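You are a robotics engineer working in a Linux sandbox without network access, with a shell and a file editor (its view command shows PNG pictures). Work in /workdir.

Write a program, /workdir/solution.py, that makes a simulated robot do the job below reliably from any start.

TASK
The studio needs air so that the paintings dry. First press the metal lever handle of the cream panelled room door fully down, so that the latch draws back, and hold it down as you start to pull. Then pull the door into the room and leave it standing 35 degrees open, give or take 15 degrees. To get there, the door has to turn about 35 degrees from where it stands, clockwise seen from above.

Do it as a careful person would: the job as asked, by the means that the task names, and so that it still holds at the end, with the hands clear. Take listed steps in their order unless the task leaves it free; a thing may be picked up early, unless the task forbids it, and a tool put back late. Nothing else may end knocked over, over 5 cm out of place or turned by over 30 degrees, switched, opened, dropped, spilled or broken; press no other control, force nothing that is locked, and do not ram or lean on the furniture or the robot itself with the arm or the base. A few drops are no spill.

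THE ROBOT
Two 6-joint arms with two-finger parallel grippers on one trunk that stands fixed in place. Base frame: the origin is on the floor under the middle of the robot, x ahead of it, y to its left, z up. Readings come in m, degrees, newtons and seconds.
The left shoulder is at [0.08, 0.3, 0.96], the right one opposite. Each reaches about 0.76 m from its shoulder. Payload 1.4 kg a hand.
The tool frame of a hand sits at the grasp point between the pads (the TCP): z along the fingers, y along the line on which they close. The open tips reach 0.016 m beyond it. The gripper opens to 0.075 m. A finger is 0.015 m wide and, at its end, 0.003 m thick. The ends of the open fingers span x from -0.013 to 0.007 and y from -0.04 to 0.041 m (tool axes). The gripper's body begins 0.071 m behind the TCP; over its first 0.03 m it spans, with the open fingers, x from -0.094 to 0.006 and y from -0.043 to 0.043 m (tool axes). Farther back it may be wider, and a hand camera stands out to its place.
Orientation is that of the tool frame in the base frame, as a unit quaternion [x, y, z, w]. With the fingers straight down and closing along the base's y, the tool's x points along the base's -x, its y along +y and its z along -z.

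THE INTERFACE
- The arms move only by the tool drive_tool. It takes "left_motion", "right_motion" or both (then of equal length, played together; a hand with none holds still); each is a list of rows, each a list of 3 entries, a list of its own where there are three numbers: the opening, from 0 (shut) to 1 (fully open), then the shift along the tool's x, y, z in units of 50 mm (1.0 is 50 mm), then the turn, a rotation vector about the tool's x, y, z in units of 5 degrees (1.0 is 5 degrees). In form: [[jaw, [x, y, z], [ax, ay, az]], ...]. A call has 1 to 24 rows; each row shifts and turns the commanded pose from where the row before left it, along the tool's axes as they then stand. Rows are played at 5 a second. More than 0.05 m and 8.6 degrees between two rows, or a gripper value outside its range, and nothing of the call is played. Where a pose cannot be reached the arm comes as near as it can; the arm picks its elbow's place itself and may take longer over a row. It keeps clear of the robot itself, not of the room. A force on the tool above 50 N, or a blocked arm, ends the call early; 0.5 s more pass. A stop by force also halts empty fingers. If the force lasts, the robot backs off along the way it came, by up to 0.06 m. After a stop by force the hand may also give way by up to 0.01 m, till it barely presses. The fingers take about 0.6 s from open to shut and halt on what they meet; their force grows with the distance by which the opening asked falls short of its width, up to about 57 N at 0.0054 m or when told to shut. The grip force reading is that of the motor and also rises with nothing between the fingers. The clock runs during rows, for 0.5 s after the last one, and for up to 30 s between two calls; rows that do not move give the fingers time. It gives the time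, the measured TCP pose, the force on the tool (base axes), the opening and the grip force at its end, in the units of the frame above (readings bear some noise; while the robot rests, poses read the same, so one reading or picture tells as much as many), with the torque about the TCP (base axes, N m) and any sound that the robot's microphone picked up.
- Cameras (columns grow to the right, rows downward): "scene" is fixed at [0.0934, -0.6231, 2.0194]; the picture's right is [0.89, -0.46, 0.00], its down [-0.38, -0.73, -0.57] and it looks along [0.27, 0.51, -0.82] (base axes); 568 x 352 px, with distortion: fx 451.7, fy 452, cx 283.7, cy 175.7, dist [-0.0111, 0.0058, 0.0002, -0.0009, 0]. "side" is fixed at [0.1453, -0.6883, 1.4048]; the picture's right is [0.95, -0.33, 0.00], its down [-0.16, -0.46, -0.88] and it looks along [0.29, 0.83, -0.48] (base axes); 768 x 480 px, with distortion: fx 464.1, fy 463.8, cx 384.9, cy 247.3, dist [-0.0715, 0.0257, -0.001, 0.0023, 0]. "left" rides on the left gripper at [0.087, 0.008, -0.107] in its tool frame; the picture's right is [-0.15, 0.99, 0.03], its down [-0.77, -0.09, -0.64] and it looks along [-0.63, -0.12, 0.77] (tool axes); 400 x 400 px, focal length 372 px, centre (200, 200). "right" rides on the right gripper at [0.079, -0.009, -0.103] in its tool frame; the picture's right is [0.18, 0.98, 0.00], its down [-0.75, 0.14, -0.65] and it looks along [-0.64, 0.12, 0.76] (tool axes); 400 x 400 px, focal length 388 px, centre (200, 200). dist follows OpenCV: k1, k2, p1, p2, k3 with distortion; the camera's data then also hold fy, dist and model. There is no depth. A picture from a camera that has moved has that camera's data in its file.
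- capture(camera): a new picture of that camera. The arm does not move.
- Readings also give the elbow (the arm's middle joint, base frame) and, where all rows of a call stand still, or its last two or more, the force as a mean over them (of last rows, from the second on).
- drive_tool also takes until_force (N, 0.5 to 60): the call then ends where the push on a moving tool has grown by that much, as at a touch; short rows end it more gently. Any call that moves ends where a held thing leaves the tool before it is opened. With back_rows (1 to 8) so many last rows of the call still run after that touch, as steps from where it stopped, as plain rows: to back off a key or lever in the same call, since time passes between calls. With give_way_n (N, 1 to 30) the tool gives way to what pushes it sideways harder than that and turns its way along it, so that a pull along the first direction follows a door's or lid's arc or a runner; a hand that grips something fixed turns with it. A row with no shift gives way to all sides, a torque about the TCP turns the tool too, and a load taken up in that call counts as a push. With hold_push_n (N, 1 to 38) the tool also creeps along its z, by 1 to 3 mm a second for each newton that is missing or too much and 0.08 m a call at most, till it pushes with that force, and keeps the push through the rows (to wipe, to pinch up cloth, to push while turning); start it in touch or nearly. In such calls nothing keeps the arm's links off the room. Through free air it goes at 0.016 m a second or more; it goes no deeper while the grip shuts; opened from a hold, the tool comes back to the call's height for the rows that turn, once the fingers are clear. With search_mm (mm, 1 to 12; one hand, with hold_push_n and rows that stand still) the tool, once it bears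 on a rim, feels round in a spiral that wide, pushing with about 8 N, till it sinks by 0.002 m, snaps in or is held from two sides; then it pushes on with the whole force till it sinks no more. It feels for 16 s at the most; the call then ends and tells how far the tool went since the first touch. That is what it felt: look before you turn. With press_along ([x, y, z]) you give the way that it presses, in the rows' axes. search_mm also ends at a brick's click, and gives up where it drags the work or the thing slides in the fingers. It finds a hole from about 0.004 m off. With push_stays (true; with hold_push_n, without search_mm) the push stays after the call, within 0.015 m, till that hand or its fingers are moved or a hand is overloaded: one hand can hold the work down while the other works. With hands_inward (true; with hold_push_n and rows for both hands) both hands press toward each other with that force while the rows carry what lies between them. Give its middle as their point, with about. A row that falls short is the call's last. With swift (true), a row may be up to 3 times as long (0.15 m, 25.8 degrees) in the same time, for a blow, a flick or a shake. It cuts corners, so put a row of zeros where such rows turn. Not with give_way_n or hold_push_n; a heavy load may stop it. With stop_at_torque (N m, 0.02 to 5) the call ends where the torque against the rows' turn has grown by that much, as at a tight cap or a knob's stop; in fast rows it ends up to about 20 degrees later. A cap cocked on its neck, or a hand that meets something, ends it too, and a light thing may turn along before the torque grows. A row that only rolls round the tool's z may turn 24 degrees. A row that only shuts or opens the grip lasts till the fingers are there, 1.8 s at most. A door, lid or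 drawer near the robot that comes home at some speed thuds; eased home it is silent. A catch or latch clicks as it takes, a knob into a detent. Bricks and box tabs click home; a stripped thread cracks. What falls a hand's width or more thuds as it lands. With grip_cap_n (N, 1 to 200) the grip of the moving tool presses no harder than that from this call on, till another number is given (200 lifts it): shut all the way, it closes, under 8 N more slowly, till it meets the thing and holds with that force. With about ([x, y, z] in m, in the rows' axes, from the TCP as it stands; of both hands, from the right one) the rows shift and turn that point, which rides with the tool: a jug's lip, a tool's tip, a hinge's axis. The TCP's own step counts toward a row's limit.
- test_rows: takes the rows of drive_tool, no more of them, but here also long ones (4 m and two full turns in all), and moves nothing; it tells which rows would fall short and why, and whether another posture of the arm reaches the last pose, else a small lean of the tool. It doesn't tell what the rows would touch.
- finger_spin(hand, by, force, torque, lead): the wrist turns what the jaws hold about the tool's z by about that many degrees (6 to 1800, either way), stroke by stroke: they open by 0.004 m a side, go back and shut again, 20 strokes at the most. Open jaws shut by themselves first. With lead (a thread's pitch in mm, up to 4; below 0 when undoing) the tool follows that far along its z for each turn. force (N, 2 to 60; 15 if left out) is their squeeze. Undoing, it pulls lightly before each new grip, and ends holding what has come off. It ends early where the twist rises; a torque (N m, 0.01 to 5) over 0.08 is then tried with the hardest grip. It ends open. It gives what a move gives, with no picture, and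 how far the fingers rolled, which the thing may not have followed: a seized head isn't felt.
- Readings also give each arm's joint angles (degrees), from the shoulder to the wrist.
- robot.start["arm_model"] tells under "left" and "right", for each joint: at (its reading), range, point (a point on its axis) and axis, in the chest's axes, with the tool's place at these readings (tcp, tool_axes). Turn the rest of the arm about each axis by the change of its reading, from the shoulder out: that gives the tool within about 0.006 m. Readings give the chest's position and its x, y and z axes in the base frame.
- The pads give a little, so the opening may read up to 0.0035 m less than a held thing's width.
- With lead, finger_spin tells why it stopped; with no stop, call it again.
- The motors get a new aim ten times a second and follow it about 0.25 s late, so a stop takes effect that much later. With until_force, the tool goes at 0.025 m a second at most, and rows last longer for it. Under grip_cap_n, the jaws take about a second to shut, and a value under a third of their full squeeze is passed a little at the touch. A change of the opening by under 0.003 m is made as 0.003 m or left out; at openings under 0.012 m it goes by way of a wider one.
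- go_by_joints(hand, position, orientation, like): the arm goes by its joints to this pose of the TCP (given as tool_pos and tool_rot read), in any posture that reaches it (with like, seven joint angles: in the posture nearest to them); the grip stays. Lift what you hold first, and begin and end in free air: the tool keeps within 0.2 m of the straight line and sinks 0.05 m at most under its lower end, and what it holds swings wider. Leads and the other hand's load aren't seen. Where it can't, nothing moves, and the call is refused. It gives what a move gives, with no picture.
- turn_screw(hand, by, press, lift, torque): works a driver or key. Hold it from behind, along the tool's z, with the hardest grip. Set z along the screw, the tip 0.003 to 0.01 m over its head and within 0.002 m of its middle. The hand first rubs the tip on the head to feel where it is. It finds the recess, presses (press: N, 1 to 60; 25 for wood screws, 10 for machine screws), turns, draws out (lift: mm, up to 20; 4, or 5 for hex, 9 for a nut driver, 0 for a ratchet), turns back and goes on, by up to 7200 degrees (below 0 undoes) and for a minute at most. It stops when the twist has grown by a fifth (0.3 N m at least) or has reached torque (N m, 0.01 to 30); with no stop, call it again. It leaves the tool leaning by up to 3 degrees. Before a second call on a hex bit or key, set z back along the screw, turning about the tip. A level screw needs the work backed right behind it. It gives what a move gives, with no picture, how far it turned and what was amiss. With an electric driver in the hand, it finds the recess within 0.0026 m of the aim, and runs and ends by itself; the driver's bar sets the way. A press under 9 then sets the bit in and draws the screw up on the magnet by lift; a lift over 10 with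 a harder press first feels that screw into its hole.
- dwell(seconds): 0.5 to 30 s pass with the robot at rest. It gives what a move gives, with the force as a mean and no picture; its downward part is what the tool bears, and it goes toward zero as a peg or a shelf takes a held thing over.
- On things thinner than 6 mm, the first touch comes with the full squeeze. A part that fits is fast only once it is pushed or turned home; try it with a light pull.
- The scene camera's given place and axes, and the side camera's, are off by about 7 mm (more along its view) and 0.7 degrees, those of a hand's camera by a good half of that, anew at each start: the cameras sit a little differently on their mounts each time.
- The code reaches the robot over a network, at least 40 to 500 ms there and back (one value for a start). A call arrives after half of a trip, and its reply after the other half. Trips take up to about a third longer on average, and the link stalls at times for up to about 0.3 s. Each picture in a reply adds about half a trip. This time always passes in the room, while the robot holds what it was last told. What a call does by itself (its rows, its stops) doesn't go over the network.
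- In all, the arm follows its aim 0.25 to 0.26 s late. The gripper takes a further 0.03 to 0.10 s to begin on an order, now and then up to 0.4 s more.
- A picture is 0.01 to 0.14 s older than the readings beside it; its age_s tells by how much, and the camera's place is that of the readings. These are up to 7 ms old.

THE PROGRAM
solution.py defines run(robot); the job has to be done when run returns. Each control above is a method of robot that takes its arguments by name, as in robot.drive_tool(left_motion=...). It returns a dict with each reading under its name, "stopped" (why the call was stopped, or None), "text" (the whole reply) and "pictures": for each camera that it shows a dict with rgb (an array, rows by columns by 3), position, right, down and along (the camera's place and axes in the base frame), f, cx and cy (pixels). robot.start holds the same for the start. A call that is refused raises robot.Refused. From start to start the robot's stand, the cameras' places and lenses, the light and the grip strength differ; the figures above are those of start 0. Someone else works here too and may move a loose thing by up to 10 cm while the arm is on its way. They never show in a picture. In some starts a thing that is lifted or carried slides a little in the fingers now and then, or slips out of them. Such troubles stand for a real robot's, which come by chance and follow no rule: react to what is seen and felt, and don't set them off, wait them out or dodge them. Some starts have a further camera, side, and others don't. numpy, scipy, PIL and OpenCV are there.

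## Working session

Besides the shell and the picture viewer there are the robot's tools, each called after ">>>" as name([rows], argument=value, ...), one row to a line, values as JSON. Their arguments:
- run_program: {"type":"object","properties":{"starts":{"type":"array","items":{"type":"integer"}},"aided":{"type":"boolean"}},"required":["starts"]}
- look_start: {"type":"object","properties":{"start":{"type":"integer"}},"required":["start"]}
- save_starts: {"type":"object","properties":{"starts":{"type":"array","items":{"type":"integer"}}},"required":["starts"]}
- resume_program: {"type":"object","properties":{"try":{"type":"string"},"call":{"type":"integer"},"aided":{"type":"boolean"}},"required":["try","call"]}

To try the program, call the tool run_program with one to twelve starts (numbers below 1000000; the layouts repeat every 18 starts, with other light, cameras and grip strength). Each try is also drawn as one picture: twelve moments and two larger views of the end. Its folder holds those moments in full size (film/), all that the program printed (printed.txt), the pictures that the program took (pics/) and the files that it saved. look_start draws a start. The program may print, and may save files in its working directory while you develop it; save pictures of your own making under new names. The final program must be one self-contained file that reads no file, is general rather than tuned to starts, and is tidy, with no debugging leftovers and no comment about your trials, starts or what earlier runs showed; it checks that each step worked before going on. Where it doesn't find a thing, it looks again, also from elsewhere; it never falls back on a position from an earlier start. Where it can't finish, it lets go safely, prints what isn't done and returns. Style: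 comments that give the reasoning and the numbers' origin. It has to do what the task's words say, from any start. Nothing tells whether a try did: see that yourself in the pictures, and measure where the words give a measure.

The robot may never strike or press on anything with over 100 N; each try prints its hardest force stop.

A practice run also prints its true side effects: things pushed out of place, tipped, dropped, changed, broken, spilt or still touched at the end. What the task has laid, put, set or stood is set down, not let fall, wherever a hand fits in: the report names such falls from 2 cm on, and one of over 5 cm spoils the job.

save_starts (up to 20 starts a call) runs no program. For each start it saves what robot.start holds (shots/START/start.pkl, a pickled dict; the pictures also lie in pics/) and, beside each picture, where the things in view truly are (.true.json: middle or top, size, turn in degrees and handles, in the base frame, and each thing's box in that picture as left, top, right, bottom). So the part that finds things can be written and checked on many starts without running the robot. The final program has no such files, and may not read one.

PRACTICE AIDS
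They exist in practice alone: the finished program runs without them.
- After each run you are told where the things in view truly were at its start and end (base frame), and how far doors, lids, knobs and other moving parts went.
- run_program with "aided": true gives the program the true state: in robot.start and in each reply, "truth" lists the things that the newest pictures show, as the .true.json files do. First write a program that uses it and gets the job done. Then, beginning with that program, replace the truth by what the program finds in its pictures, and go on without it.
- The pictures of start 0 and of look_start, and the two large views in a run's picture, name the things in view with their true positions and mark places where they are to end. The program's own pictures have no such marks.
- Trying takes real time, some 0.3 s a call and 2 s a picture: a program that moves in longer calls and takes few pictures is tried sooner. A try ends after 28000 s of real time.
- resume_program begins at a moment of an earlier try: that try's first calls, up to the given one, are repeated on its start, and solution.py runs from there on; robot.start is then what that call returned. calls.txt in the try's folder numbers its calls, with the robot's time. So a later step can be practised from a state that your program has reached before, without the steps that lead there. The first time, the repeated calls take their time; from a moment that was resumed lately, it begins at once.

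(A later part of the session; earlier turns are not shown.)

>>> run_program(starts=[1008,1009,1010,1011,1012,1013,1014,1015,1016,1017,1018,1019])

```text
start 1008: the program ran to its end; ended at 64 s after 22 calls; force stops 0; side effects: none; picture: runs/011_start1008/film.png
truly, at the start (base frame, m): door lever middle [0.805, 0.114, 1.024], turned to -0.0 degrees (shut 0.0, open 40.0); door middle [0.594, 0.311, 1.002], turned to 0.0 degrees (shut 0.0, open 100.0)
truly, at the end (base frame, m): door lever middle [0.457, -0.099, 1.024], turned to -0.0 degrees (shut 0.0, open 40.0); door middle [0.397, 0.183, 1.002], turned to 34.9 degrees (shut 0.0, open 100.0)
truly, parts that move: door lever turns from 0 (shut) to 40 (open) degrees: -0 at the start, -0 to 40 on the way, -0 at the end; door turns from 0 (shut) to 100 (open) degrees: 0 at the start, 0 to 34.9 on the way, 34.9 at the end
Done: the door stands 35 degrees open and the hands are clear.

start 1009: the program ran to its end; ended at 66 s after 22 calls; force stops 0; side effects: none; picture: runs/011_start1009/film.png
truly, at the start (base frame, m): door lever middle [0.828, 0.073, 1.014], turned to -0.0 degrees (shut 0.0, open 40.0); door middle [0.632, 0.286, 0.992], turned to 0.0 degrees (shut 0.0, open 100.0)
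truly, at the end (base frame, m): door lever middle [0.474, -0.112, 1.014], turned to -0.0 degrees (shut 0.0, open 40.0); door middle [0.431, 0.174, 0.992], turned to 34.1 degrees (shut 0.0, open 100.0)
truly, parts that move: door lever turns from 0 (shut) to 40 (open) degrees: -0 at the start, -0 to 40 on the way, -0 at the end; door turns from 0 (shut) to 100 (open) degrees: 0 at the start, 0 to 34.1 on the way, 34.1 at the end
Done: the door stands 34 degrees open and the hands are clear.

start 1010: the program ran to its end; ended at 57 s after 22 calls; force stops 0; side effects: none; picture: runs/011_start1010/film.png
truly, at the start (base frame, m): door lever middle [0.788, 0.085, 1.021], turned to -0.0 degrees (shut 0.0, open 40.0); door middle [0.577, 0.282, 0.999], turned to 0.0 degrees (shut 0.0, open 100.0)
truly, at the end (base frame, m): door lever middle [0.448, -0.126, 1.021], turned to -0.0 degrees (shut 0.0, open 40.0); door middle [0.384, 0.155, 0.999], turned to 34.2 degrees (shut 0.0, open 100.0)
truly, parts that move: door lever turns from 0 (shut) to 40 (open) degrees: -0 at the start, -0 to 40 on the way, -0 at the end; door turns from 0 (shut) to 100 (open) degrees: 0 at the start, 0 to 34.2 on the way, 34.2 at the end
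Done: the door stands 34 degrees open and the hands are clear.

start 1011: the program ran to its end; ended at 60 s after 22 calls; force stops 0; side effects: none; picture: runs/011_start1011/film.png
truly, at the start (base frame, m): door lever middle [0.793, 0.007, 1.027], turned to -0.0 degrees (shut 0.0, open 40.0); door middle [0.602, 0.224, 1.006], turned to 0.0 degrees (shut 0.0, open 100.0)
truly, at the end (base frame, m): door lever middle [0.435, -0.17, 1.027], turned to -0.0 degrees (shut 0.0, open 40.0); door middle [0.398, 0.116, 1.006], turned to 34.1 degrees (shut 0.0, open 100.0)
truly, parts that move: door lever turns from 0 (shut) to 40 (open) degrees: -0 at the start, -0 to 40 on the way, -0 at the end; door turns from 0 (shut) to 100 (open) degrees: 0 at the start, 0 to 34.1 on the way, 34.1 at the end
Done: the door stands 34 degrees open and the hands are clear.

start 1012: the program ran to its end; ended at 63 s after 22 calls; force stops 0; side effects: none; picture: runs/011_start1012/film.png
truly, at the start (base frame, m): door lever middle [0.77, 0.086, 1.015], turned to -0.0 degrees (shut 0.0, open 40.0); door middle [0.574, 0.298, 0.993], turned to 0.0 degrees (shut 0.0, open 100.0)
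truly, at the end (base frame, m): door lever middle [0.405, -0.102, 1.015], turned to -0.0 degrees (shut 0.0, open 40.0); door middle [0.366, 0.184, 0.993], turned to 35.1 degrees (shut 0.0, open 100.0)
truly, parts that move: door lever turns from 0 (shut) to 40 (open) degrees: -0 at the start, -0 to 40 on the way, -0 at the end; door turns from 0 (shut) to 100 (open) degrees: 0 at the start, 0 to 35.1 on the way, 35.1 at the end
Done: the door stands 35 degrees open and the hands are clear.

start 1013: the program ran to its end; ended at 58 s after 22 calls; force stops 0; side effects: none; picture: runs/011_start1013/film.png
truly, at the start (base frame, m): door lever middle [0.759, 0.084, 1.03], turned to -0.0 degrees (shut 0.0, open 40.0); door middle [0.537, 0.268, 1.008], turned to 0.0 degrees (shut 0.0, open 100.0)
truly, at the end (base frame, m): door lever middle [0.433, -0.147, 1.03], turned to -0.0 degrees (shut 0.0, open 40.0); door middle [0.352, 0.13, 1.008], turned to 34.1 degrees (shut 0.0, open 100.0)
truly, parts that move: door lever turns from 0 (shut) to 40 (open) degrees: -0 at the start, -0 to 40 on the way, -0 at the end; door turns from 0 (shut) to 100 (open) degrees: 0 at the start, 0 to 34.1 on the way, 34.1 at the end
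Done: the door stands 34 degrees open and the hands are clear.

start 1014: the program ran to its end; ended at 57 s after 22 calls; force stops 0; side effects: none; picture: runs/011_start1014/film.png
truly, at the start (base frame, m): door lever middle [0.769, 0.055, 1.011], turned to -0.0 degrees (shut 0.0, open 40.0); door middle [0.573, 0.267, 0.989], turned to 0.0 degrees (shut 0.0, open 100.0)
truly, at the end (base frame, m): door lever middle [0.417, -0.131, 1.011], turned to -0.0 degrees (shut 0.0, open 40.0); door middle [0.373, 0.155, 0.989], turned to 33.9 degrees (shut 0.0, open 100.0)
truly, parts that move: door lever turns from 0 (shut) to 40 (open) degrees: -0 at the start, -0 to 40 on the way, -0 at the end; door turns from 0 (shut) to 100 (open) degrees: 0 at the start, 0 to 33.9 on the way, 33.9 at the end
Done: the door stands 34 degrees open and the hands are clear.

start 1015: the program ran to its end; ended at 63 s after 22 calls; force stops 0; side effects: none; picture: runs/011_start1015/film.png
truly, at the start (base frame, m): door lever middle [0.837, -0.035, 1.023], turned to -0.0 degrees (shut 0.0, open 40.0); door middle [0.816, 0.253, 1.002], turned to 0.0 degrees (shut 0.0, open 100.0)
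truly, at the end (base frame, m): door lever middle [0.439, 0.044, 1.023], turned to -0.0 degrees (shut 0.0, open 40.0); door middle [0.586, 0.292, 1.002], turned to 34.7 degrees (shut 0.0, open 100.0)
truly, parts that move: door lever turns from 0 (shut) to 40 (open) degrees: -0 at the start, -0 to 40 on the way, -0 at the end; door turns from 0 (shut) to 100 (open) degrees: 0 at the start, 0 to 34.7 on the way, 34.7 at the end
Done: the door stands 35 degrees open and the hands are clear.

start 1016: the program ran to its end; ended at 103 s after 39 calls; force stops 1, the hardest at 69 N; side effects: none; picture: runs/011_start1016/film.png
truly, at the start (base frame, m): door lever middle [0.8, 0.121, 1.024], turned to -0.0 degrees (shut 0.0, open 40.0); door middle [0.58, 0.308, 1.002], turned to 0.0 degrees (shut 0.0, open 100.0)
truly, at the end (base frame, m): door lever middle [0.476, -0.105, 1.024], turned to -0.0 degrees (shut 0.0, open 40.0); door middle [0.397, 0.173, 1.002], turned to 33.8 degrees (shut 0.0, open 100.0)
truly, parts that move: door lever turns from 0 (shut) to 40 (open) degrees: -0 at the start, -0 to 40 on the way, -0 at the end; door turns from 0 (shut) to 100 (open) degrees: 0 at the start, 0 to 33.8 on the way, 33.8 at the end
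Setback: the right arm did not finish a move (stopped in row 12 (right hand): the force on the tool passed its limit at 69 N (the readings are from after the stop); the commanded pose is now the measured one).
Done: the door stands 34 degrees open and the hands are clear.

start 1017: the program ran to its end; ended at 66 s after 22 calls; force stops 0; side effects: none; picture: runs/011_start1017/film.png
truly, at the start (base frame, m): door lever middle [0.76, 0.08, 1.013], turned to -0.0 degrees (shut 0.0, open 40.0); door middle [0.544, 0.271, 0.991], turned to 0.0 degrees (shut 0.0, open 100.0)
truly, at the end (base frame, m): door lever middle [0.427, -0.14, 1.013], turned to -0.0 degrees (shut 0.0, open 40.0); door middle [0.356, 0.14, 0.991], turned to 34.1 degrees (shut 0.0, open 100.0)
truly, parts that move: door lever turns from 0 (shut) to 40 (open) degrees: -0 at the start, -0 to 40 on the way, -0 at the end; door turns from 0 (shut) to 100 (open) degrees: 0 at the start, 0 to 34.1 on the way, 34.1 at the end
Done: the door stands 34 degrees open and the hands are clear.

start 1018: the program ran to its end; ended at 60 s after 22 calls; force stops 0; side effects: none; picture: runs/011_start1018/film.png
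truly, at the start (base frame, m): door lever middle [0.812, -0.056, 1.029], turned to -0.0 degrees (shut 0.0, open 40.0); door middle [0.828, 0.232, 1.007], turned to 0.0 degrees (shut 0.0, open 100.0)
truly, at the end (base frame, m): door lever middle [0.433, 0.068, 1.029], turned to -0.0 degrees (shut 0.0, open 40.0); door middle [0.608, 0.298, 1.007], turned to 34.0 degrees (shut 0.0, open 100.0)
truly, parts that move: door lever turns from 0 (shut) to 40 (open) degrees: -0 at the start, -0 to 40 on the way, -0 at the end; door turns from 0 (shut) to 100 (open) degrees: 0 at the start, 0 to 34 on the way, 34 at the end
Done: the door stands 34 degrees open and the hands are clear.

start 1019: the program ran to its end; ended at 62 s after 22 calls; force stops 0; side effects: none; picture: runs/011_start1019/film.png
truly, at the start (base frame, m): door lever middle [0.763, 0.064, 1.024], turned to -0.0 degrees (shut 0.0, open 40.0); door middle [0.569, 0.278, 1.002], turned to 0.0 degrees (shut 0.0, open 100.0)
truly, at the end (base frame, m): door lever middle [0.401, -0.12, 1.024], turned to -0.0 degrees (shut 0.0, open 40.0); door middle [0.363, 0.167, 1.002], turned to 34.6 degrees (shut 0.0, open 100.0)
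truly, parts that move: door lever turns from 0 (shut) to 40 (open) degrees: -0 at the start, -0 to 40 on the way, -0 at the end; door turns from 0 (shut) to 100 (open) degrees: 0 at the start, 0 to 34.6 on the way, 34.6 at the end
Done: the door stands 31 degrees open and the hands are clear.
```

```bash
cd /workdir && cut -c1-250 runs/011_start1016/calls.txt | head -42; tail -5 runs/011_start1019/calls.txt | cut -c1-200; ls runs/011_start1019/pics; cat dev/main.py dev/wrap.py > solution.py
```

```text
1 12.7 s drive_tool
2 18.2 s drive_tool
3 19.3 s go_by_joints
4 19.6 s capture
5 23.0 s drive_tool
6 23.3 s capture
7 26.9 s drive_tool
8 27.3 s capture
9 29.9 s drive_tool
10 31.5 s drive_tool
11 31.9 s capture
12 35.8 s drive_tool
13 41.4 s drive_tool
14 47.0 s drive_tool
15 48.0 s drive_tool
16 49.7 s drive_tool
17 52.5 s drive_tool
18 52.9 s capture
19 55.8 s drive_tool
20 56.9 s go_by_joints
21 57.2 s capture
22 60.6 s drive_tool
23 60.9 s capture
24 64.4 s drive_tool
25 64.7 s capture
26 67.3 s drive_tool
27 69.0 s drive_tool
28 69.3 s capture
29 74.2 s drive_tool
30 75.4 s drive_tool
31 75.7 s capture
32 78.6 s drive_tool
33 81.0 s drive_tool
34 86.7 s drive_tool
35 92.2 s drive_tool
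36 97.9 s drive_tool
37 99.5 s drive_tool
38 102.3 s drive_tool
39 102.7 s capture
18 51.8 s drive_tool
19 57.4 s drive_tool
20 58.9 s drive_tool
21 61.8 s drive_tool
22 62.1 s capture
000_left.json
000_left.png
000_right.json
000_right.png
000_scene.json
000_scene.png
000_side.json
000_side.png
006_right.json
006_right.png
008_right.json
008_right.png
011_right.json
011_right.png
014_right.json
014_right.png
018_right.json
018_right.png
030_scene.json
030_scene.png
```

View /workdir/runs/011_start1016/film.png

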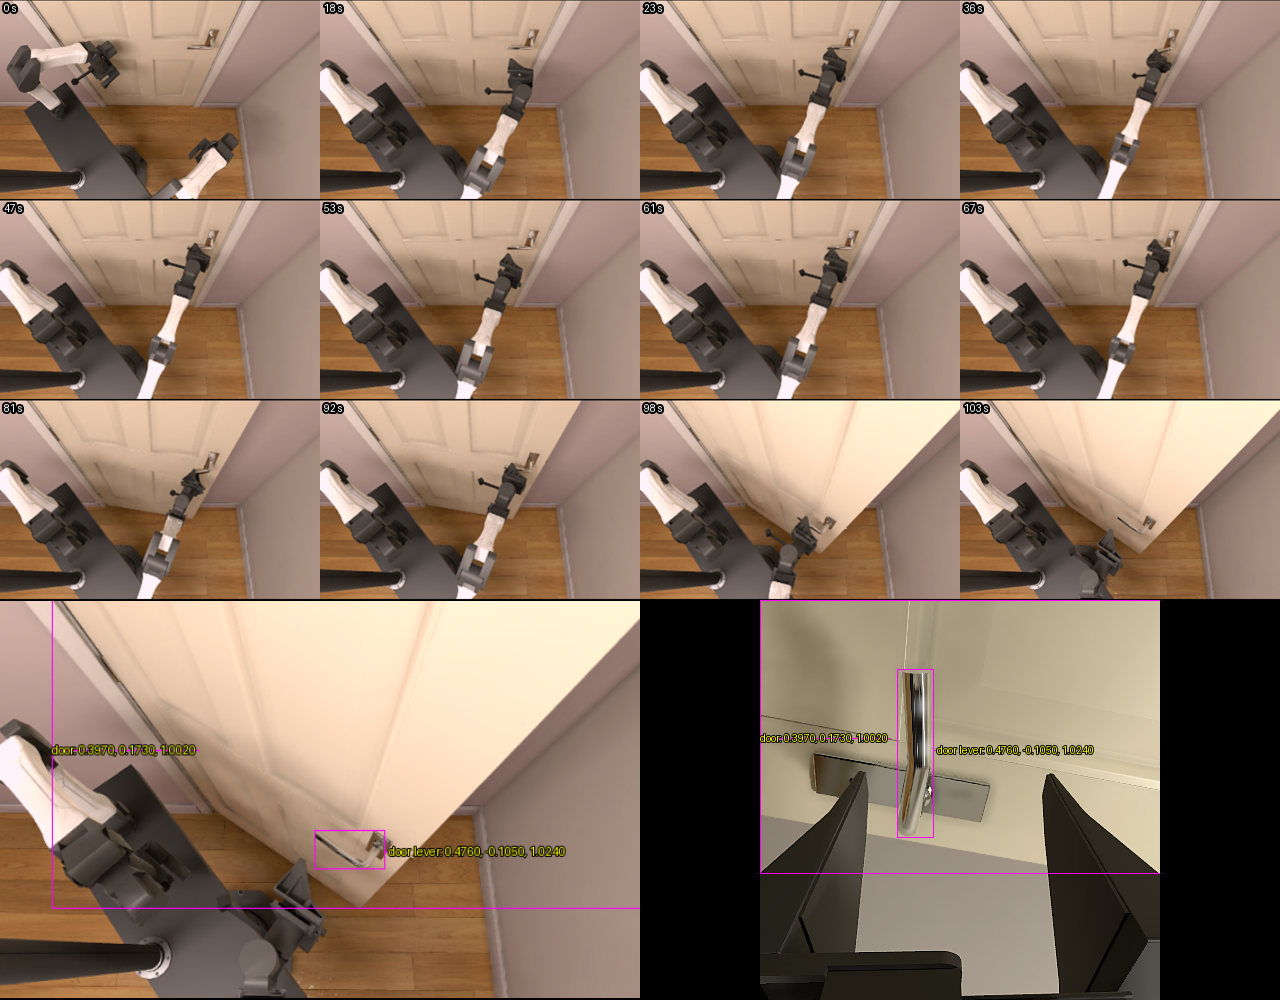

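>>> run_program(starts=[1016,1019], aided=true)

```text
start 1016: the program ran to its end; ended at 65 s after 22 calls; force stops 0; side effects: none; picture: runs/012_start1016/film.png
truly, at the start (base frame, m): door lever middle [0.8, 0.121, 1.024], turned to -0.0 degrees (shut 0.0, open 40.0); door middle [0.58, 0.308, 1.002], turned to 0.0 degrees (shut 0.0, open 100.0)
truly, at the end (base frame, m): door lever middle [0.476, -0.105, 1.024], turned to -0.0 degrees (shut 0.0, open 40.0); door middle [0.397, 0.173, 1.002], turned to 33.7 degrees (shut 0.0, open 100.0)
truly, parts that move: door lever turns from 0 (shut) to 40 (open) degrees: -0 at the start, -0 to 40 on the way, -0 at the end; door turns from 0 (shut) to 100 (open) degrees: 0 at the start, 0 to 33.7 on the way, 33.7 at the end
  find: share 0.74 [ 814.5   81.4 1042.2] [-40.3]
  find: share 0.64 [ 823.7   78.  1024.3] [-40.3]
  plan right [30.0, 3.0, 0.011, 0.8, 35.0] 0.4s
  plan right [30.0, 3.0, 0.011, 0.8, 35.0] 0.4s
  see: tcp [-107.3 -161.2   11.8] vs expected [ 0.   6.5 -2.9] [ 1.9  2.  -3.9] share 0.73
  plan right [25.0, 6.0, 0.009, 0.8, 35.0] 0.5s
  see: tcp [-109.6 -102.9    7. ] vs expected [ 0.7 -1.5  3.2] [ 0.   0.3 -1.2] share 0.71
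  plan right [25.0, 6.0, 0.011, 0.8, 35.0] 0.4s
  see: tcp [-88.7 -52.6  -5.7] vs expected [ 3.  -3.1 -5.1] [-0.   1.4  0.6] share 0.66
  plan right [20.0, 3.0, 0.005, 0.8, 35.0] 0.8s
  see: tcp [-92.8 -49.4   0.6] vs expected [2.6 1.5 1.9] [ 0.5 -0.8 -0.3] share 0.76
  state [ 0. 40. 12.] felt lever 37.4 door 0.0 true [40.0, 0.2] o 0.0155
  state [ 0. 40. 18.] felt lever 37.6 door 0.0 true [40.0, 0.3] o 0.0162
  see: tcp [-69.9 -44.3 -56.1] vs expected [-2.7 -3.2  7.2] [-0.3  0.7  0.8] share 0.71
  SEEN lever 39.0 true [40.0, 0.3]
  state [ 2. 40. 18.] felt lever 37.8 door 1.8 true [40.0, 1.6] o 0.0165
  state [10. 40. 18.] felt lever 38.9 door 9.6 true [40.0, 9.1] o 0.0175
  state [10.  0.  0.] felt lever 2.4 door 10.0 true [1.6, 9.5] o 0.0153
  state [35.  0.  0.] felt lever 2.4 door 34.6 true [0.1, 33.7] o 0.0153
  swing: 33.7 share 0.71
Done: the door stands 34 degrees open and the hands are clear.

start 1019: the program ran to its end; ended at 63 s after 22 calls; force stops 0; side effects: none; picture: runs/012_start1019/film.png
truly, at the start (base frame, m): door lever middle [0.763, 0.064, 1.024], turned to -0.0 degrees (shut 0.0, open 40.0); door middle [0.569, 0.278, 1.002], turned to 0.0 degrees (shut 0.0, open 100.0)
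truly, at the end (base frame, m): door lever middle [0.405, -0.119, 1.024], turned to -0.0 degrees (shut 0.0, open 40.0); door middle [0.365, 0.167, 1.002], turned to 34.3 degrees (shut 0.0, open 100.0)
truly, parts that move: door lever turns from 0 (shut) to 40 (open) degrees: -0 at the start, -0 to 40 on the way, -0 at the end; door turns from 0 (shut) to 100 (open) degrees: 0 at the start, 0 to 34.3 on the way, 34.3 at the end
  find: share 0.72 [ 775.2   16.5 1025.1] [-47.7]
  find: share 0.50 [ 765.4   11.7 1025.6] [-46.9]
  plan right [15.0, 6.0, 0.015, 0.8, 35.0] 0.1s
  plan right [15.0, 6.0, 0.015, 0.8, 35.0] 0.1s
  see: tcp [ -78.6 -169.2   19.7] vs expected [ -0.9   6.8 -10.9] [-1.  -0.5 -3.8] share 0.75
  plan right [15.0, 6.0, 0.015, 0.8, 35.0] 0.1s
  see: tcp [-100.5 -108.8    8.2] vs expected [-1.   0.3  0.5] [-0.3  0.7  0.4] share 0.67
  plan right [15.0, 6.0, 0.015, 0.8, 35.0] 0.1s
  see: tcp [-84.1 -48.    3.7] vs expected [-0.9 -0.3 -1.7] [0.  1.2 0.5] share 0.64
  plan right [15.0, 6.0, 0.015, 1.0, 35.0] 0.1s
  see: tcp [-83.5 -45.1   2.3] vs expected [-0.1  0.3  1.3] [ 0.1  0.1 -0.4] share 0.67
  state [ 0. 40. 12.] felt lever 40.8 door 0.0 true [40.0, 0.2] o 0.0149
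  state [ 0. 40. 18.] felt lever 41.4 door -0.0 true [40.0, 0.2] o 0.0166
  see: tcp [-61.8 -36.5 -50.7] vs expected [-1.6  2.   9.2] [ 1.4 -3.2  0.5] share 0.73
  SEEN lever 40.1 true [40.0, 0.2]
  state [ 2. 40. 18.] felt lever 41.6 door 1.6 true [40.0, 1.8] o 0.0167
  state [10. 40. 18.] felt lever 42.6 door 9.4 true [40.0, 9.5] o 0.017
  state [10.  0.  0.] felt lever 0.9 door 9.8 true [-0.0, 9.8] o 0.0142
  state [35.  0.  0.] felt lever 0.8 door 34.4 true [-0.0, 34.3] o 0.0149
  swing: 30.5 share 0.65
Done: the door stands 31 degrees open and the hands are clear.
```

```bash
cd /workdir && wc -l dev/main.py && sed -n 1,420p dev/main.py
```

```text
719 dev/main.py
"""Press a room door's lever fully down, pull the door 35 degrees open and let go.

The door is found by matching a model of its edges to the pictures, first in the fixed cameras
and then from close by in the hand's camera, which also takes out the error of the arm's
readings. One hand pinches the lever's bar from above and below, so the same grip can turn it
about its spindle and pull the door round its hinge. The joints are soft enough to take up what
error is left in these two arcs.

Lengths are in m, angles in degrees, poses are 4 x 4 matrices. The door's frame has its origin
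where the spindle meets the leaf's face: x toward the latch edge, y into the door, z up.
"""
from collections import namedtuple
from itertools import product

import cv2
import numpy as np
from numpy.linalg import inv, norm
from scipy.spatial.transform import Rotation

GOAL = 35.0         # the opening that the task asks for
GOAL_MARGIN = 10.0  # it allows 15; the other 5 are kept for the error of measuring
UNLATCHED = 5.0     # here the latch edge has come 68 mm, more than the leaf is thick
HOLD_DOWN = 10.0    # the lever is kept down for twice that way

# The door's build, measured in calibrated pictures of it.
SPINDLE_HEIGHT = 1.02
HINGE = np.array([-0.72, -0.004, 0.0])
BAR = np.array([[0.0, -0.058, 0.0], [-0.056, -0.058, 0.0035], [-0.116, -0.058, -0.0045]])  # root, kink, end
BAR_RADIUS = 0.008
LEVER_TRAVEL = 40.0
HOLD = np.array([-0.09, -0.058, -0.001])  # on the bar's outer half: good leverage, 26 mm short of its end

# The share of a model's edge points that has to lie on an edge of the picture. Chrome and cream
# on cream hide up to 0.4 of the true edges, and chance supplies up to 0.4 to a wrong match.
RECOGNISED = 0.5

X, Y, Z = np.eye(3)
RANDOM = np.random.default_rng(0)


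class Setback(Exception):
    """A step did not have its effect."""


# ---------------------------------------------------------------- geometry

def unit(v):
    return v / (norm(v, axis=-1, keepdims=True) + 1e-12)


def rot(vector):
    return Rotation.from_rotvec(vector, degrees=True).as_matrix()


def rotvec(matrix):
    return Rotation.from_matrix(matrix).as_rotvec(degrees=True)


def pose(axes=np.eye(3), at=(0, 0, 0)):
    """A pose, or a stack of poses if either argument is a stack."""
    T = np.zeros(np.broadcast_shapes(np.shape(axes)[:-2], np.shape(at)[:-1]) + (4, 4))
    T[..., :3, :3], T[..., :3, 3], T[..., 3, 3] = axes, at, 1
    return T


def turn_about(point, vector):
    R = rot(vector)
    return pose(R, point - R @ point)


def swung(angle):
    """The leaf, opened clockwise seen from above, in the frame of the shut door."""
    return turn_about(HINGE, np.multiply.outer(angle, -Z))


def backed(hand, distance):
    """The hand's pose drawn back along its fingers."""
    return hand @ pose(at=-distance * Z)


def on_bar(slant, dip, depth):
    """The hand with one finger above the bar and one below, in the leaf's frame.

    The fingers point at HOLD, turned from square to the door by `slant` toward the latch edge
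    and by `dip` downward, and the TCP lies `depth` beyond the bar's axis. The camera is then
    on the hinge's side and looks at the handle's plate.
    """
    z = rot(-dip * X) @ rot(-slant * Z) @ Y
    y = unit(np.cross(z, BAR[2] - BAR[1]))
    return pose(np.array([np.cross(y, z), y, z]).T, HOLD + depth * z)


# ---------------------------------------------------------------- the door's edges
# An edge point is a row: its place, its edge's direction and a radius. A radius other than 0
# stands for one side of a rod, whose outline depends on where it is seen from.

def line(a, b, count, radius=0.0):
    a, b = np.array(a, float), np.array(b, float)
    return [[*(a + s * (b - a)), *unit(b - a), r]
            for s in (np.arange(count) + 0.5) / count for r in ((radius, -radius) if radius else (0,))]


def ring(centre, u, v, radius, count):
    return [[*(centre + radius * (np.cos(a) * u + np.sin(a) * v)), *(np.cos(a) * v - np.sin(a) * u), 0]
            for a in np.arange(count) * 2 * np.pi / count]


def upright(x, y, low, high, count):
    return line([x, y, low], [x, y, high], count)


def level(y, z, left, right, count):
    return line([left, y, z], [right, y, z], count)


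def plate(count):
    """The handle's back plate: 40 x 150 mm, 4.5 mm thick, with rounded corners."""
    return ([row for x in (-0.02, 0.02) for row in upright(x, -0.0045, -0.09, 0.06, count)]
            + [row for z in (-0.09, 0.06) for row in level(-0.0045, z, -0.017, 0.017, count // 2)])


LEVER = line(BAR[0], BAR[1], 9, BAR_RADIUS) + line(BAR[1], BAR[2], 9, BAR_RADIUS)
HANDLE = plate(18) + LEVER + line(-0.025 * Y, BAR[0], 4, BAR_RADIUS)

# What a fixed camera sees.
LEAF_FAR = (HANDLE
            + upright(0.063, 0, -0.95, 0.45, 35)  # the latch edge
            + level(0, -1.014, -0.7, 0.05, 36)  # the foot
            + [row for x in (-0.043, -0.275, -0.375, -0.604)  # the panels' sides
               for row in upright(x, 0, -0.76, -0.22, 8) + upright(x, 0, 0, 0.45, 7)]
            + [row for z in (-0.021, -0.204)  # the rail between the panels
               for row in level(0, z, -0.27, -0.05, 8) + level(0, z, -0.6, -0.38, 8)])
FRAME_FAR = (upright(0.123, -0.0145, -0.95, 0.45, 35) + upright(-0.777, -0.0145, -0.95, 0.45, 25)  # the architrave
             + upright(-0.718, 0, -0.95, 0.45, 35)  # the gap at the hinges
             + level(-0.02, -1.014, 0.15, 0.44, 12) + level(-0.02, -1.014, -1.3, -0.8, 12))  # the skirting's foot

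# What a hand's camera sees.
LEVER_NEAR = LEVER + ring(BAR[2], Y, Z, BAR_RADIUS, 12)  # with the bar's end
LEAF_NEAR = (plate(24)
             + ring(np.array([0, -0.0045, -0.0555]), X, Z, 0.0036, 12)  # the keyhole
             + upright(0.063, 0, -0.2, 0.15, 28)  # the latch edge
             + upright(-0.043, 0, -0.2, 0.1, 24) + level(0, -0.021, -0.2, -0.045, 24))  # the stile and the rail
FRAME_NEAR = upright(0.123, -0.0145, -0.25, 0.15, 28)  # the architrave

# Hulls of a shut finger and of the gripper's body in the tool's frame, after the robot's data.
FINGER = np.array([[0.007, 0, 0.016], [0.007, 0.003, 0.016], [-0.013, 0, 0.016], [-0.094, 0, -0.06],
                   [0.006, 0, -0.071], [0.006, 0.025, -0.055], [-0.094, 0.025, -0.071]])
PALM = np.array([[x, y, -0.066] for x in (-0.094, 0.006) for y in (-0.043, 0.043)])


# ---------------------------------------------------------------- seeing

class View:
    """One picture, and the means to match edge points to it.

    `placed` is a stack of poses of the model in the camera's frame, and `place` a function
    that makes such poses from rows of parameters.
    """
    BINS = 12  # the directions of edges are sorted in steps of 15 degrees
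    FAINT = 0.015  # a step in brightness of 1.5 % a pixel just stands out from the grain

    def __init__(self, picture):
        self.lens = picture
        axes = np.array([picture["right"], picture["down"], picture["along"]]).T
        self.pose = pose(Rotation.from_matrix(axes).as_matrix(), picture["position"])
        # In the logarithm a contrast is the same in any light; the offset calms the grain of dark parts.
        rgb = np.asarray(picture["rgb"], np.float32)
        self.image = cv2.GaussianBlur(np.log(rgb + 0.15 * float(np.percentile(rgb, 75)) + 1), (0, 0), 0.7)
        self.free = np.zeros(rgb.shape[:2], np.uint8)
        self.free[4:-4, 4:-4] = 1

    def pixels(self, points):
        """Points of the camera's frame in the picture, by OpenCV's lens model."""
        x, y = (np.clip(points[..., k] / np.maximum(points[..., 2], 1e-3), -1.5, 1.5) for k in (0, 1))
        lens = self.lens
        if lens.get("dist") is not None:
            k1, k2, p1, p2, k3 = map(float, lens["dist"])
            r2 = x * x + y * y
            s = 1 + r2 * (k1 + r2 * (k2 + r2 * k3)) + 2 * (p1 * y + p2 * x)
            x, y = x * s + p2 * r2, y * s + p1 * r2
        return np.stack([lens["f"] * x + lens["cx"], lens.get("fy", lens["f"]) * y + lens["cy"]], -1) - 0.5

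    def cells(self, uv):
        """Row and column of each pixel; those outside fall on the border, which is not free."""
        rows, columns = self.free.shape
        return np.clip(uv[..., 1] + 0.5, 0, rows - 1).astype(int), np.clip(uv[..., 0] + 0.5, 0, columns - 1).astype(int)

    def hide_gripper(self, hand, opening):
        """Leave out the gripper and 8 px round it: its edges are the strongest in the picture."""
        tool = inv(self.pose) @ hand
        finger = FINGER + opening / 2 * Y
        for part in (finger, finger * [1, -1, 1], PALM):
            hull = cv2.convexHull(self.pixels(part @ tool[:3, :3].T + tool[:3, 3]).astype(np.int32))
            cv2.fillConvexPoly(self.free, hull, 0)
            cv2.polylines(self.free, [hull], True, 0, 16)

    def outline(self, edges, placed):
        """The pixels of the edge points, and their edges' directions in the picture."""
        axes = placed[:, :3, :3].transpose(0, 2, 1)
        points, along = edges[:, :3] @ axes + placed[:, None, :3, 3], edges[:, 3:6] @ axes
        rod = edges[:, 6] != 0
        points[:, rod] += edges[rod, 6:] * unit(np.cross(along[:, rod], points[:, rod]))
        uv = self.pixels(points)
        return uv, unit(self.pixels(points + 0.002 * along) - uv)

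    def rough_scores(self, edges, placed, slack):
        """For each pose, how many points have an edge of their direction within `slack` px."""
        gx, gy = (cv2.Sobel(self.image, -1, *d, scale=1 / 8) for d in ((1, 0), (0, 1)))
        a, b = (cv2.GaussianBlur(m.sum(2), (0, 0), 1.5) for m in (gy * gy - gx * gx, -2 * gx * gy))
        energy, double_angle = np.hypot(a, b), np.arctan2(b, a)
        strength = energy / (energy + self.FAINT ** 2) * self.free
        disc = cv2.getStructuringElement(cv2.MORPH_ELLIPSE, (slack, slack))
        maps = [strength * np.exp(8 * (np.cos(double_angle - 2 * np.pi * k / self.BINS) - 1)) for k in range(self.BINS)]
        maps = np.array([cv2.GaussianBlur(cv2.dilate(m, disc), (0, 0), slack / 2) for m in maps])
        maps -= maps.mean(0)  # clutter has edges of every direction, and so counts for nothing
        scores = []
        for batch in np.array_split(placed.astype(np.float32), len(placed) // 200 + 1):
            uv, along = self.outline(edges.astype(np.float32), batch)
            k = np.round(np.arctan2(along[..., 1], along[..., 0]) * self.BINS / np.pi).astype(int) % self.BINS
            scores.append(maps[(k, *self.cells(uv))].sum(1))
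        return np.concatenate(scores)

    def nearest_edges(self, uv, along, spread):
        """Look across each point's edge, about `spread` px far, in a strip 7 px wide.

        Gives the direction across, how far along it the picture's edge lies, and a weight from 0 to 1.
        """
        across = along[:, ::-1] * [1, -1]
        s = np.arange(-np.ceil(2.5 * spread) - 1, np.ceil(2.5 * spread) + 1.1, 0.5)
        grid = (uv[:, None, None] + s[:, None, None] * across[:, None, None]
                + np.arange(-3, 4)[:, None] * along[:, None, None])
        strips = cv2.remap(self.image, grid.reshape(len(uv), -1, 2).astype(np.float32), None, cv2.INTER_LINEAR,
                           borderMode=cv2.BORDER_REPLICATE).reshape(len(uv), len(s), 7, 3)
        profile = strips.mean(2)
        step = norm(profile[:, 2:] - profile[:, :-2], axis=2)
        # A change along the strip's width tells of an edge that runs another way.
        skew = norm(np.diff(strips[:, 1:-1, ::3], axis=2), axis=3).mean(2) / 3
        s = s[1:-1]
        peak = np.pad((step[:, 1:-1] >= step[:, 2:]) & (step[:, 1:-1] > step[:, :-2]), ((0, 0), (1, 1)))
        clear = step ** 4 / (step ** 4 + self.FAINT ** 4 + (2.5 * skew) ** 4)
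        votes = peak * clear * np.exp(-0.5 * (s / spread) ** 2)
        pull = votes * np.sqrt(step)
        return across, pull @ s / (pull.sum(1) + 1e-9), votes.max(1) * self.free[self.cells(uv)]

    def refine(self, edges, place, x, mean, doubt):
        """Gauss-Newton steps from x in narrowing strips, with mean +- doubt as a prior. Gives a score and x."""
        nudges = np.vstack([np.zeros(len(x)), 1e-4 * np.diag(doubt)])
        for spread in (5, 4, 3, 3, 2, 2, 1.5, 1.5, 1.5):
            uv, along = self.outline(edges, place(x + nudges))
            across, miss, weight = self.nearest_edges(uv[0], along[0], spread)
            J = ((uv[1:] - uv[0]) * across).sum(2) / 1e-4
            JW = J * weight / (2 * spread ** 2)
            x = x + doubt * np.linalg.solve(JW @ J.T + np.eye(len(x)), JW @ miss - (x - mean) / doubt)
        return weight.sum() - 0.5 * norm((x - mean) / doubt) ** 2, x

    def share(self, edges, model, least):
        """The share of the points in view that lie on an edge; at `least` this part of them counts as in view."""
        uv, along = self.outline(np.array(edges), model[None])
        in_view = self.free[self.cells(uv[0])].sum()
        return self.nearest_edges(uv[0], along[0], 1.5)[2].sum() / max(in_view, least * len(edges))

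    def match(self, edges, place, guesses, mean, doubt, slack):
        """Refine the 16 best of the guesses. Gives the parameters of the best fit and its share."""
        edges = np.array(edges)
        best = guesses[np.argsort(-self.rough_scores(edges, place(guesses), slack))[:16]]
        _, x = max((self.refine(edges, place, x, mean, doubt) for x in best), key=lambda fit: fit[0])
        return x, self.share(edges, place(x), 1 / 3)


def find_door(view, edges, tilt):
    """Search a view, whose camera may be tilted by `tilt`, for the shut door.

    Gives the match's share and the door's pose, in the base's frame and in the camera's.
    """
    def door(x):
        return pose(rot(x[..., 3:4] * Z), x[..., :3])

    def place(x):
        return inv(view.pose) @ turn_about(view.pose[:3, 3], x[..., 4:5] * X + x[..., 5:6] * Y) @ door(x)

    # The parameters are the spindle's place, the door's heading and the camera's two tilts. The
    # guesses cover the space ahead in which an arm reaches the lever and the leaf has room to swing.
    mean = np.array([0.75, 0, SPINDLE_HEIGHT, -70, 0, 0])
    guesses = mean + RANDOM.uniform(-1, 1, (200000, 6)) * [0.22, 0.4, 0, 60, tilt, tilt]
    # Seen edge on, the whole model would collapse onto any one line of the picture.
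    eye = inv(place(guesses))[:, :3, 3]
    guesses = guesses[(eye[:, 1] < -0.3) & (eye[:, 1] < -0.45 * np.abs(eye[:, 0]))]
    # Place and heading are all but free; the robot stands up to 0.01 m higher or lower.
    x, share = view.match(edges, place, guesses, mean, np.array([0.3, 0.3, 0.01, 90, tilt, tilt]), 5)
    # A room has many long straight lines, so the handle has to match by itself as well.
    return min(share, view.share(HANDLE, place(x), 1)), door(x), place(x)


def see_swing(view, shut):
    """The leaf's angle and the match's share, in a fixed camera that saw the shut door at `shut`."""
    x, share = view.match(LEAF_FAR, lambda x: shut @ swung(x[..., 0]), np.arange(0, 70, 0.25)[:, None],
                          np.zeros(1), np.array([180.0]), 3)
    return x[0], share


def see_hand(view, read, expected, edges, doubt):
    """The hand's true pose in the leaf's frame, near `expected`, and the match's share.

    The camera's given place has the same error as the hand's reading, so the two together tell
    how the camera sits on the hand.
    """
    def hand(x):
        return expected @ pose(rot(x[..., 3:]), x[..., :3])

    tool = inv(view.pose) @ read
    x, share = view.match(edges, lambda x: tool @ inv(hand(x)), RANDOM.normal(size=(30000, 6)) * doubt,
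                          np.zeros(6), doubt, 7)
    return hand(x), share


# ---------------------------------------------------------------- the arms

class Arm:
    """One arm: its kinematics, its readings and the pose that it was last told to take."""
    JOINTS = [0, 1, 3, 4, 5, 6]  # the third of the seven readings belongs to no joint
    # Some degrees inside the joints' ranges. The elbow stays 5 degrees short of straight and the
    # wrist within 45 degrees of its middle, away from the singular postures.
    LOW = np.array([-40, -75, 19, -82, 45, -112])
    HIGH = np.array([100, 110, 171, 82, 135, 112])
    LOOKOUT = np.array([28, -20, 110, 45, 90, 0])  # drawn in, with the camera level and aimed ahead of the robot
    TUCKED = np.array([35, -8, 103, 85, 90, 0])  # drawn in, and lifted above the beam between the shoulders
    PARKED = np.array([80, -8, 103, 85, 90, 0])  # then turned in over that beam, out of the leaf's way

    def __init__(self, robot, side):
        self.robot, self.side = robot, side
        model = robot.start["arm_model"][side]
        chest = np.array(robot.start["chest position"])
        self.zero = np.array(model["at"])[self.JOINTS]
        self.points = np.array(model["point"])[self.JOINTS] + chest
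        self.axes = unit(np.array(model["axis"])[self.JOINTS])
        self.tool = pose(Rotation.from_matrix(np.transpose(model["tool_axes"])).as_matrix(), model["tcp"] + chest)
        # Elbow up, fingers ahead, camera on the left: every posture is sought from this one.
        self.reaching = np.array([25, 50, 80, -30, 90, 90 if side == "right" else -90])
        self.note(robot.start)
        self.command = self.pose

    def note(self, reply):
        side = self.side
        self.pose = pose(Rotation.from_quat(reply[side + "_tool_rot"]).as_matrix(), reply[side + "_tool_pos"])
        self.joints = np.array(reply[side + "_joint angles"])[self.JOINTS]
        self.opening = reply[side + "_opening"]

    def view(self):
        view = View(self.robot.capture(camera=self.side)["pictures"][self.side])
        view.hide_gripper(self.pose, self.opening)
        return view

    def forward(self, joints):
        """The tool's pose, and its change for a degree of each joint."""
        T, axes, points = np.eye(4), [], []
        for point, axis, R in zip(self.points, self.axes, rot(self.axes * (joints - self.zero)[:, None])):
            T = T @ pose(R, point - R @ point)
            axes.append(T[:3, :3] @ axis)
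            points.append(T[:3, :3] @ point + T[:3, 3])
        T = T @ self.tool
        return T, np.hstack([np.radians(np.cross(axes, T[:3, 3] - points)), axes]).T

    def solve(self, goal):
        """The joint angles for a pose, to 0.2 mm, by damped least squares; None if it is out of reach."""
        scale = np.repeat([1, 0.0035], 3)  # a degree counts like the 3.5 mm that it makes over a 0.2 m hand

        def miss(joints):
            T, J = self.forward(joints)
            return scale * np.r_[goal[:3, 3] - T[:3, 3], rotvec(goal[:3, :3] @ T[:3, :3].T)], scale[:, None] * J

        joints, damping = self.reaching, 1e-6
        error, J = miss(joints)
        for _ in range(30):
            if norm(error) < 2e-4:
                return joints
            step = np.linalg.solve(J.T @ J + damping * np.eye(6), J.T @ error)
            step *= min(1, 25 / np.abs(step).max())
            ahead = np.clip(joints + step, self.LOW, self.HIGH)
            new_error, new_J = miss(ahead)
            if norm(new_error) < norm(error):
                joints, error, J, damping = ahead, new_error, new_J, damping / 4
            else:
                damping *= 8
        return None

    def reaches(self, *poses):
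        return all(self.solve(p) is not None for p in poses)

    def send(self, control, **arguments):
        """Make a call that moves. If it is cut short, the next rows go on from where the arm stands."""
        try:
            reply = control(**arguments)
            self.note(reply)
            trouble = reply["stopped"]
        except self.robot.Refused as refusal:
            trouble = f"refused: {refusal}"
        if trouble:
            self.command = self.pose
            raise Setback(f"the {self.side} arm did not finish a move ({trouble})")

    def move(self, path, jaw, step=0.015, turn=4.0):
        """Go through the poses of a path, by at most `step` and `turn` in each row of 0.2 s."""
        rows = []
        for goal in path:
            begin = self.command
            rest = inv(begin) @ goal
            shift, twist = rest[:3, 3], rotvec(rest[:3, :3])
            count = max(1, int(np.ceil(max(norm(shift) / step, norm(twist) / turn))))
            for part in np.arange(1, count + 1) / count:
                ahead = begin @ pose(rot(part * twist), part * shift)
                row = inv(self.command) @ ahead
                rows.append([jaw, (row[:3, 3] / 0.05).tolist(), (rotvec(row[:3, :3]) / 5).tolist()])
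                self.command = ahead
        for first in range(0, len(rows), 24):
            self.send(self.robot.drive_tool, **{self.side + "_motion": rows[first:first + 24]})

    def swing_to(self, *postures):
        """Go through free air, open, with all joints turning evenly, so that every row is within reach."""
        path, last = [], self.joints
        for posture in postures:
```

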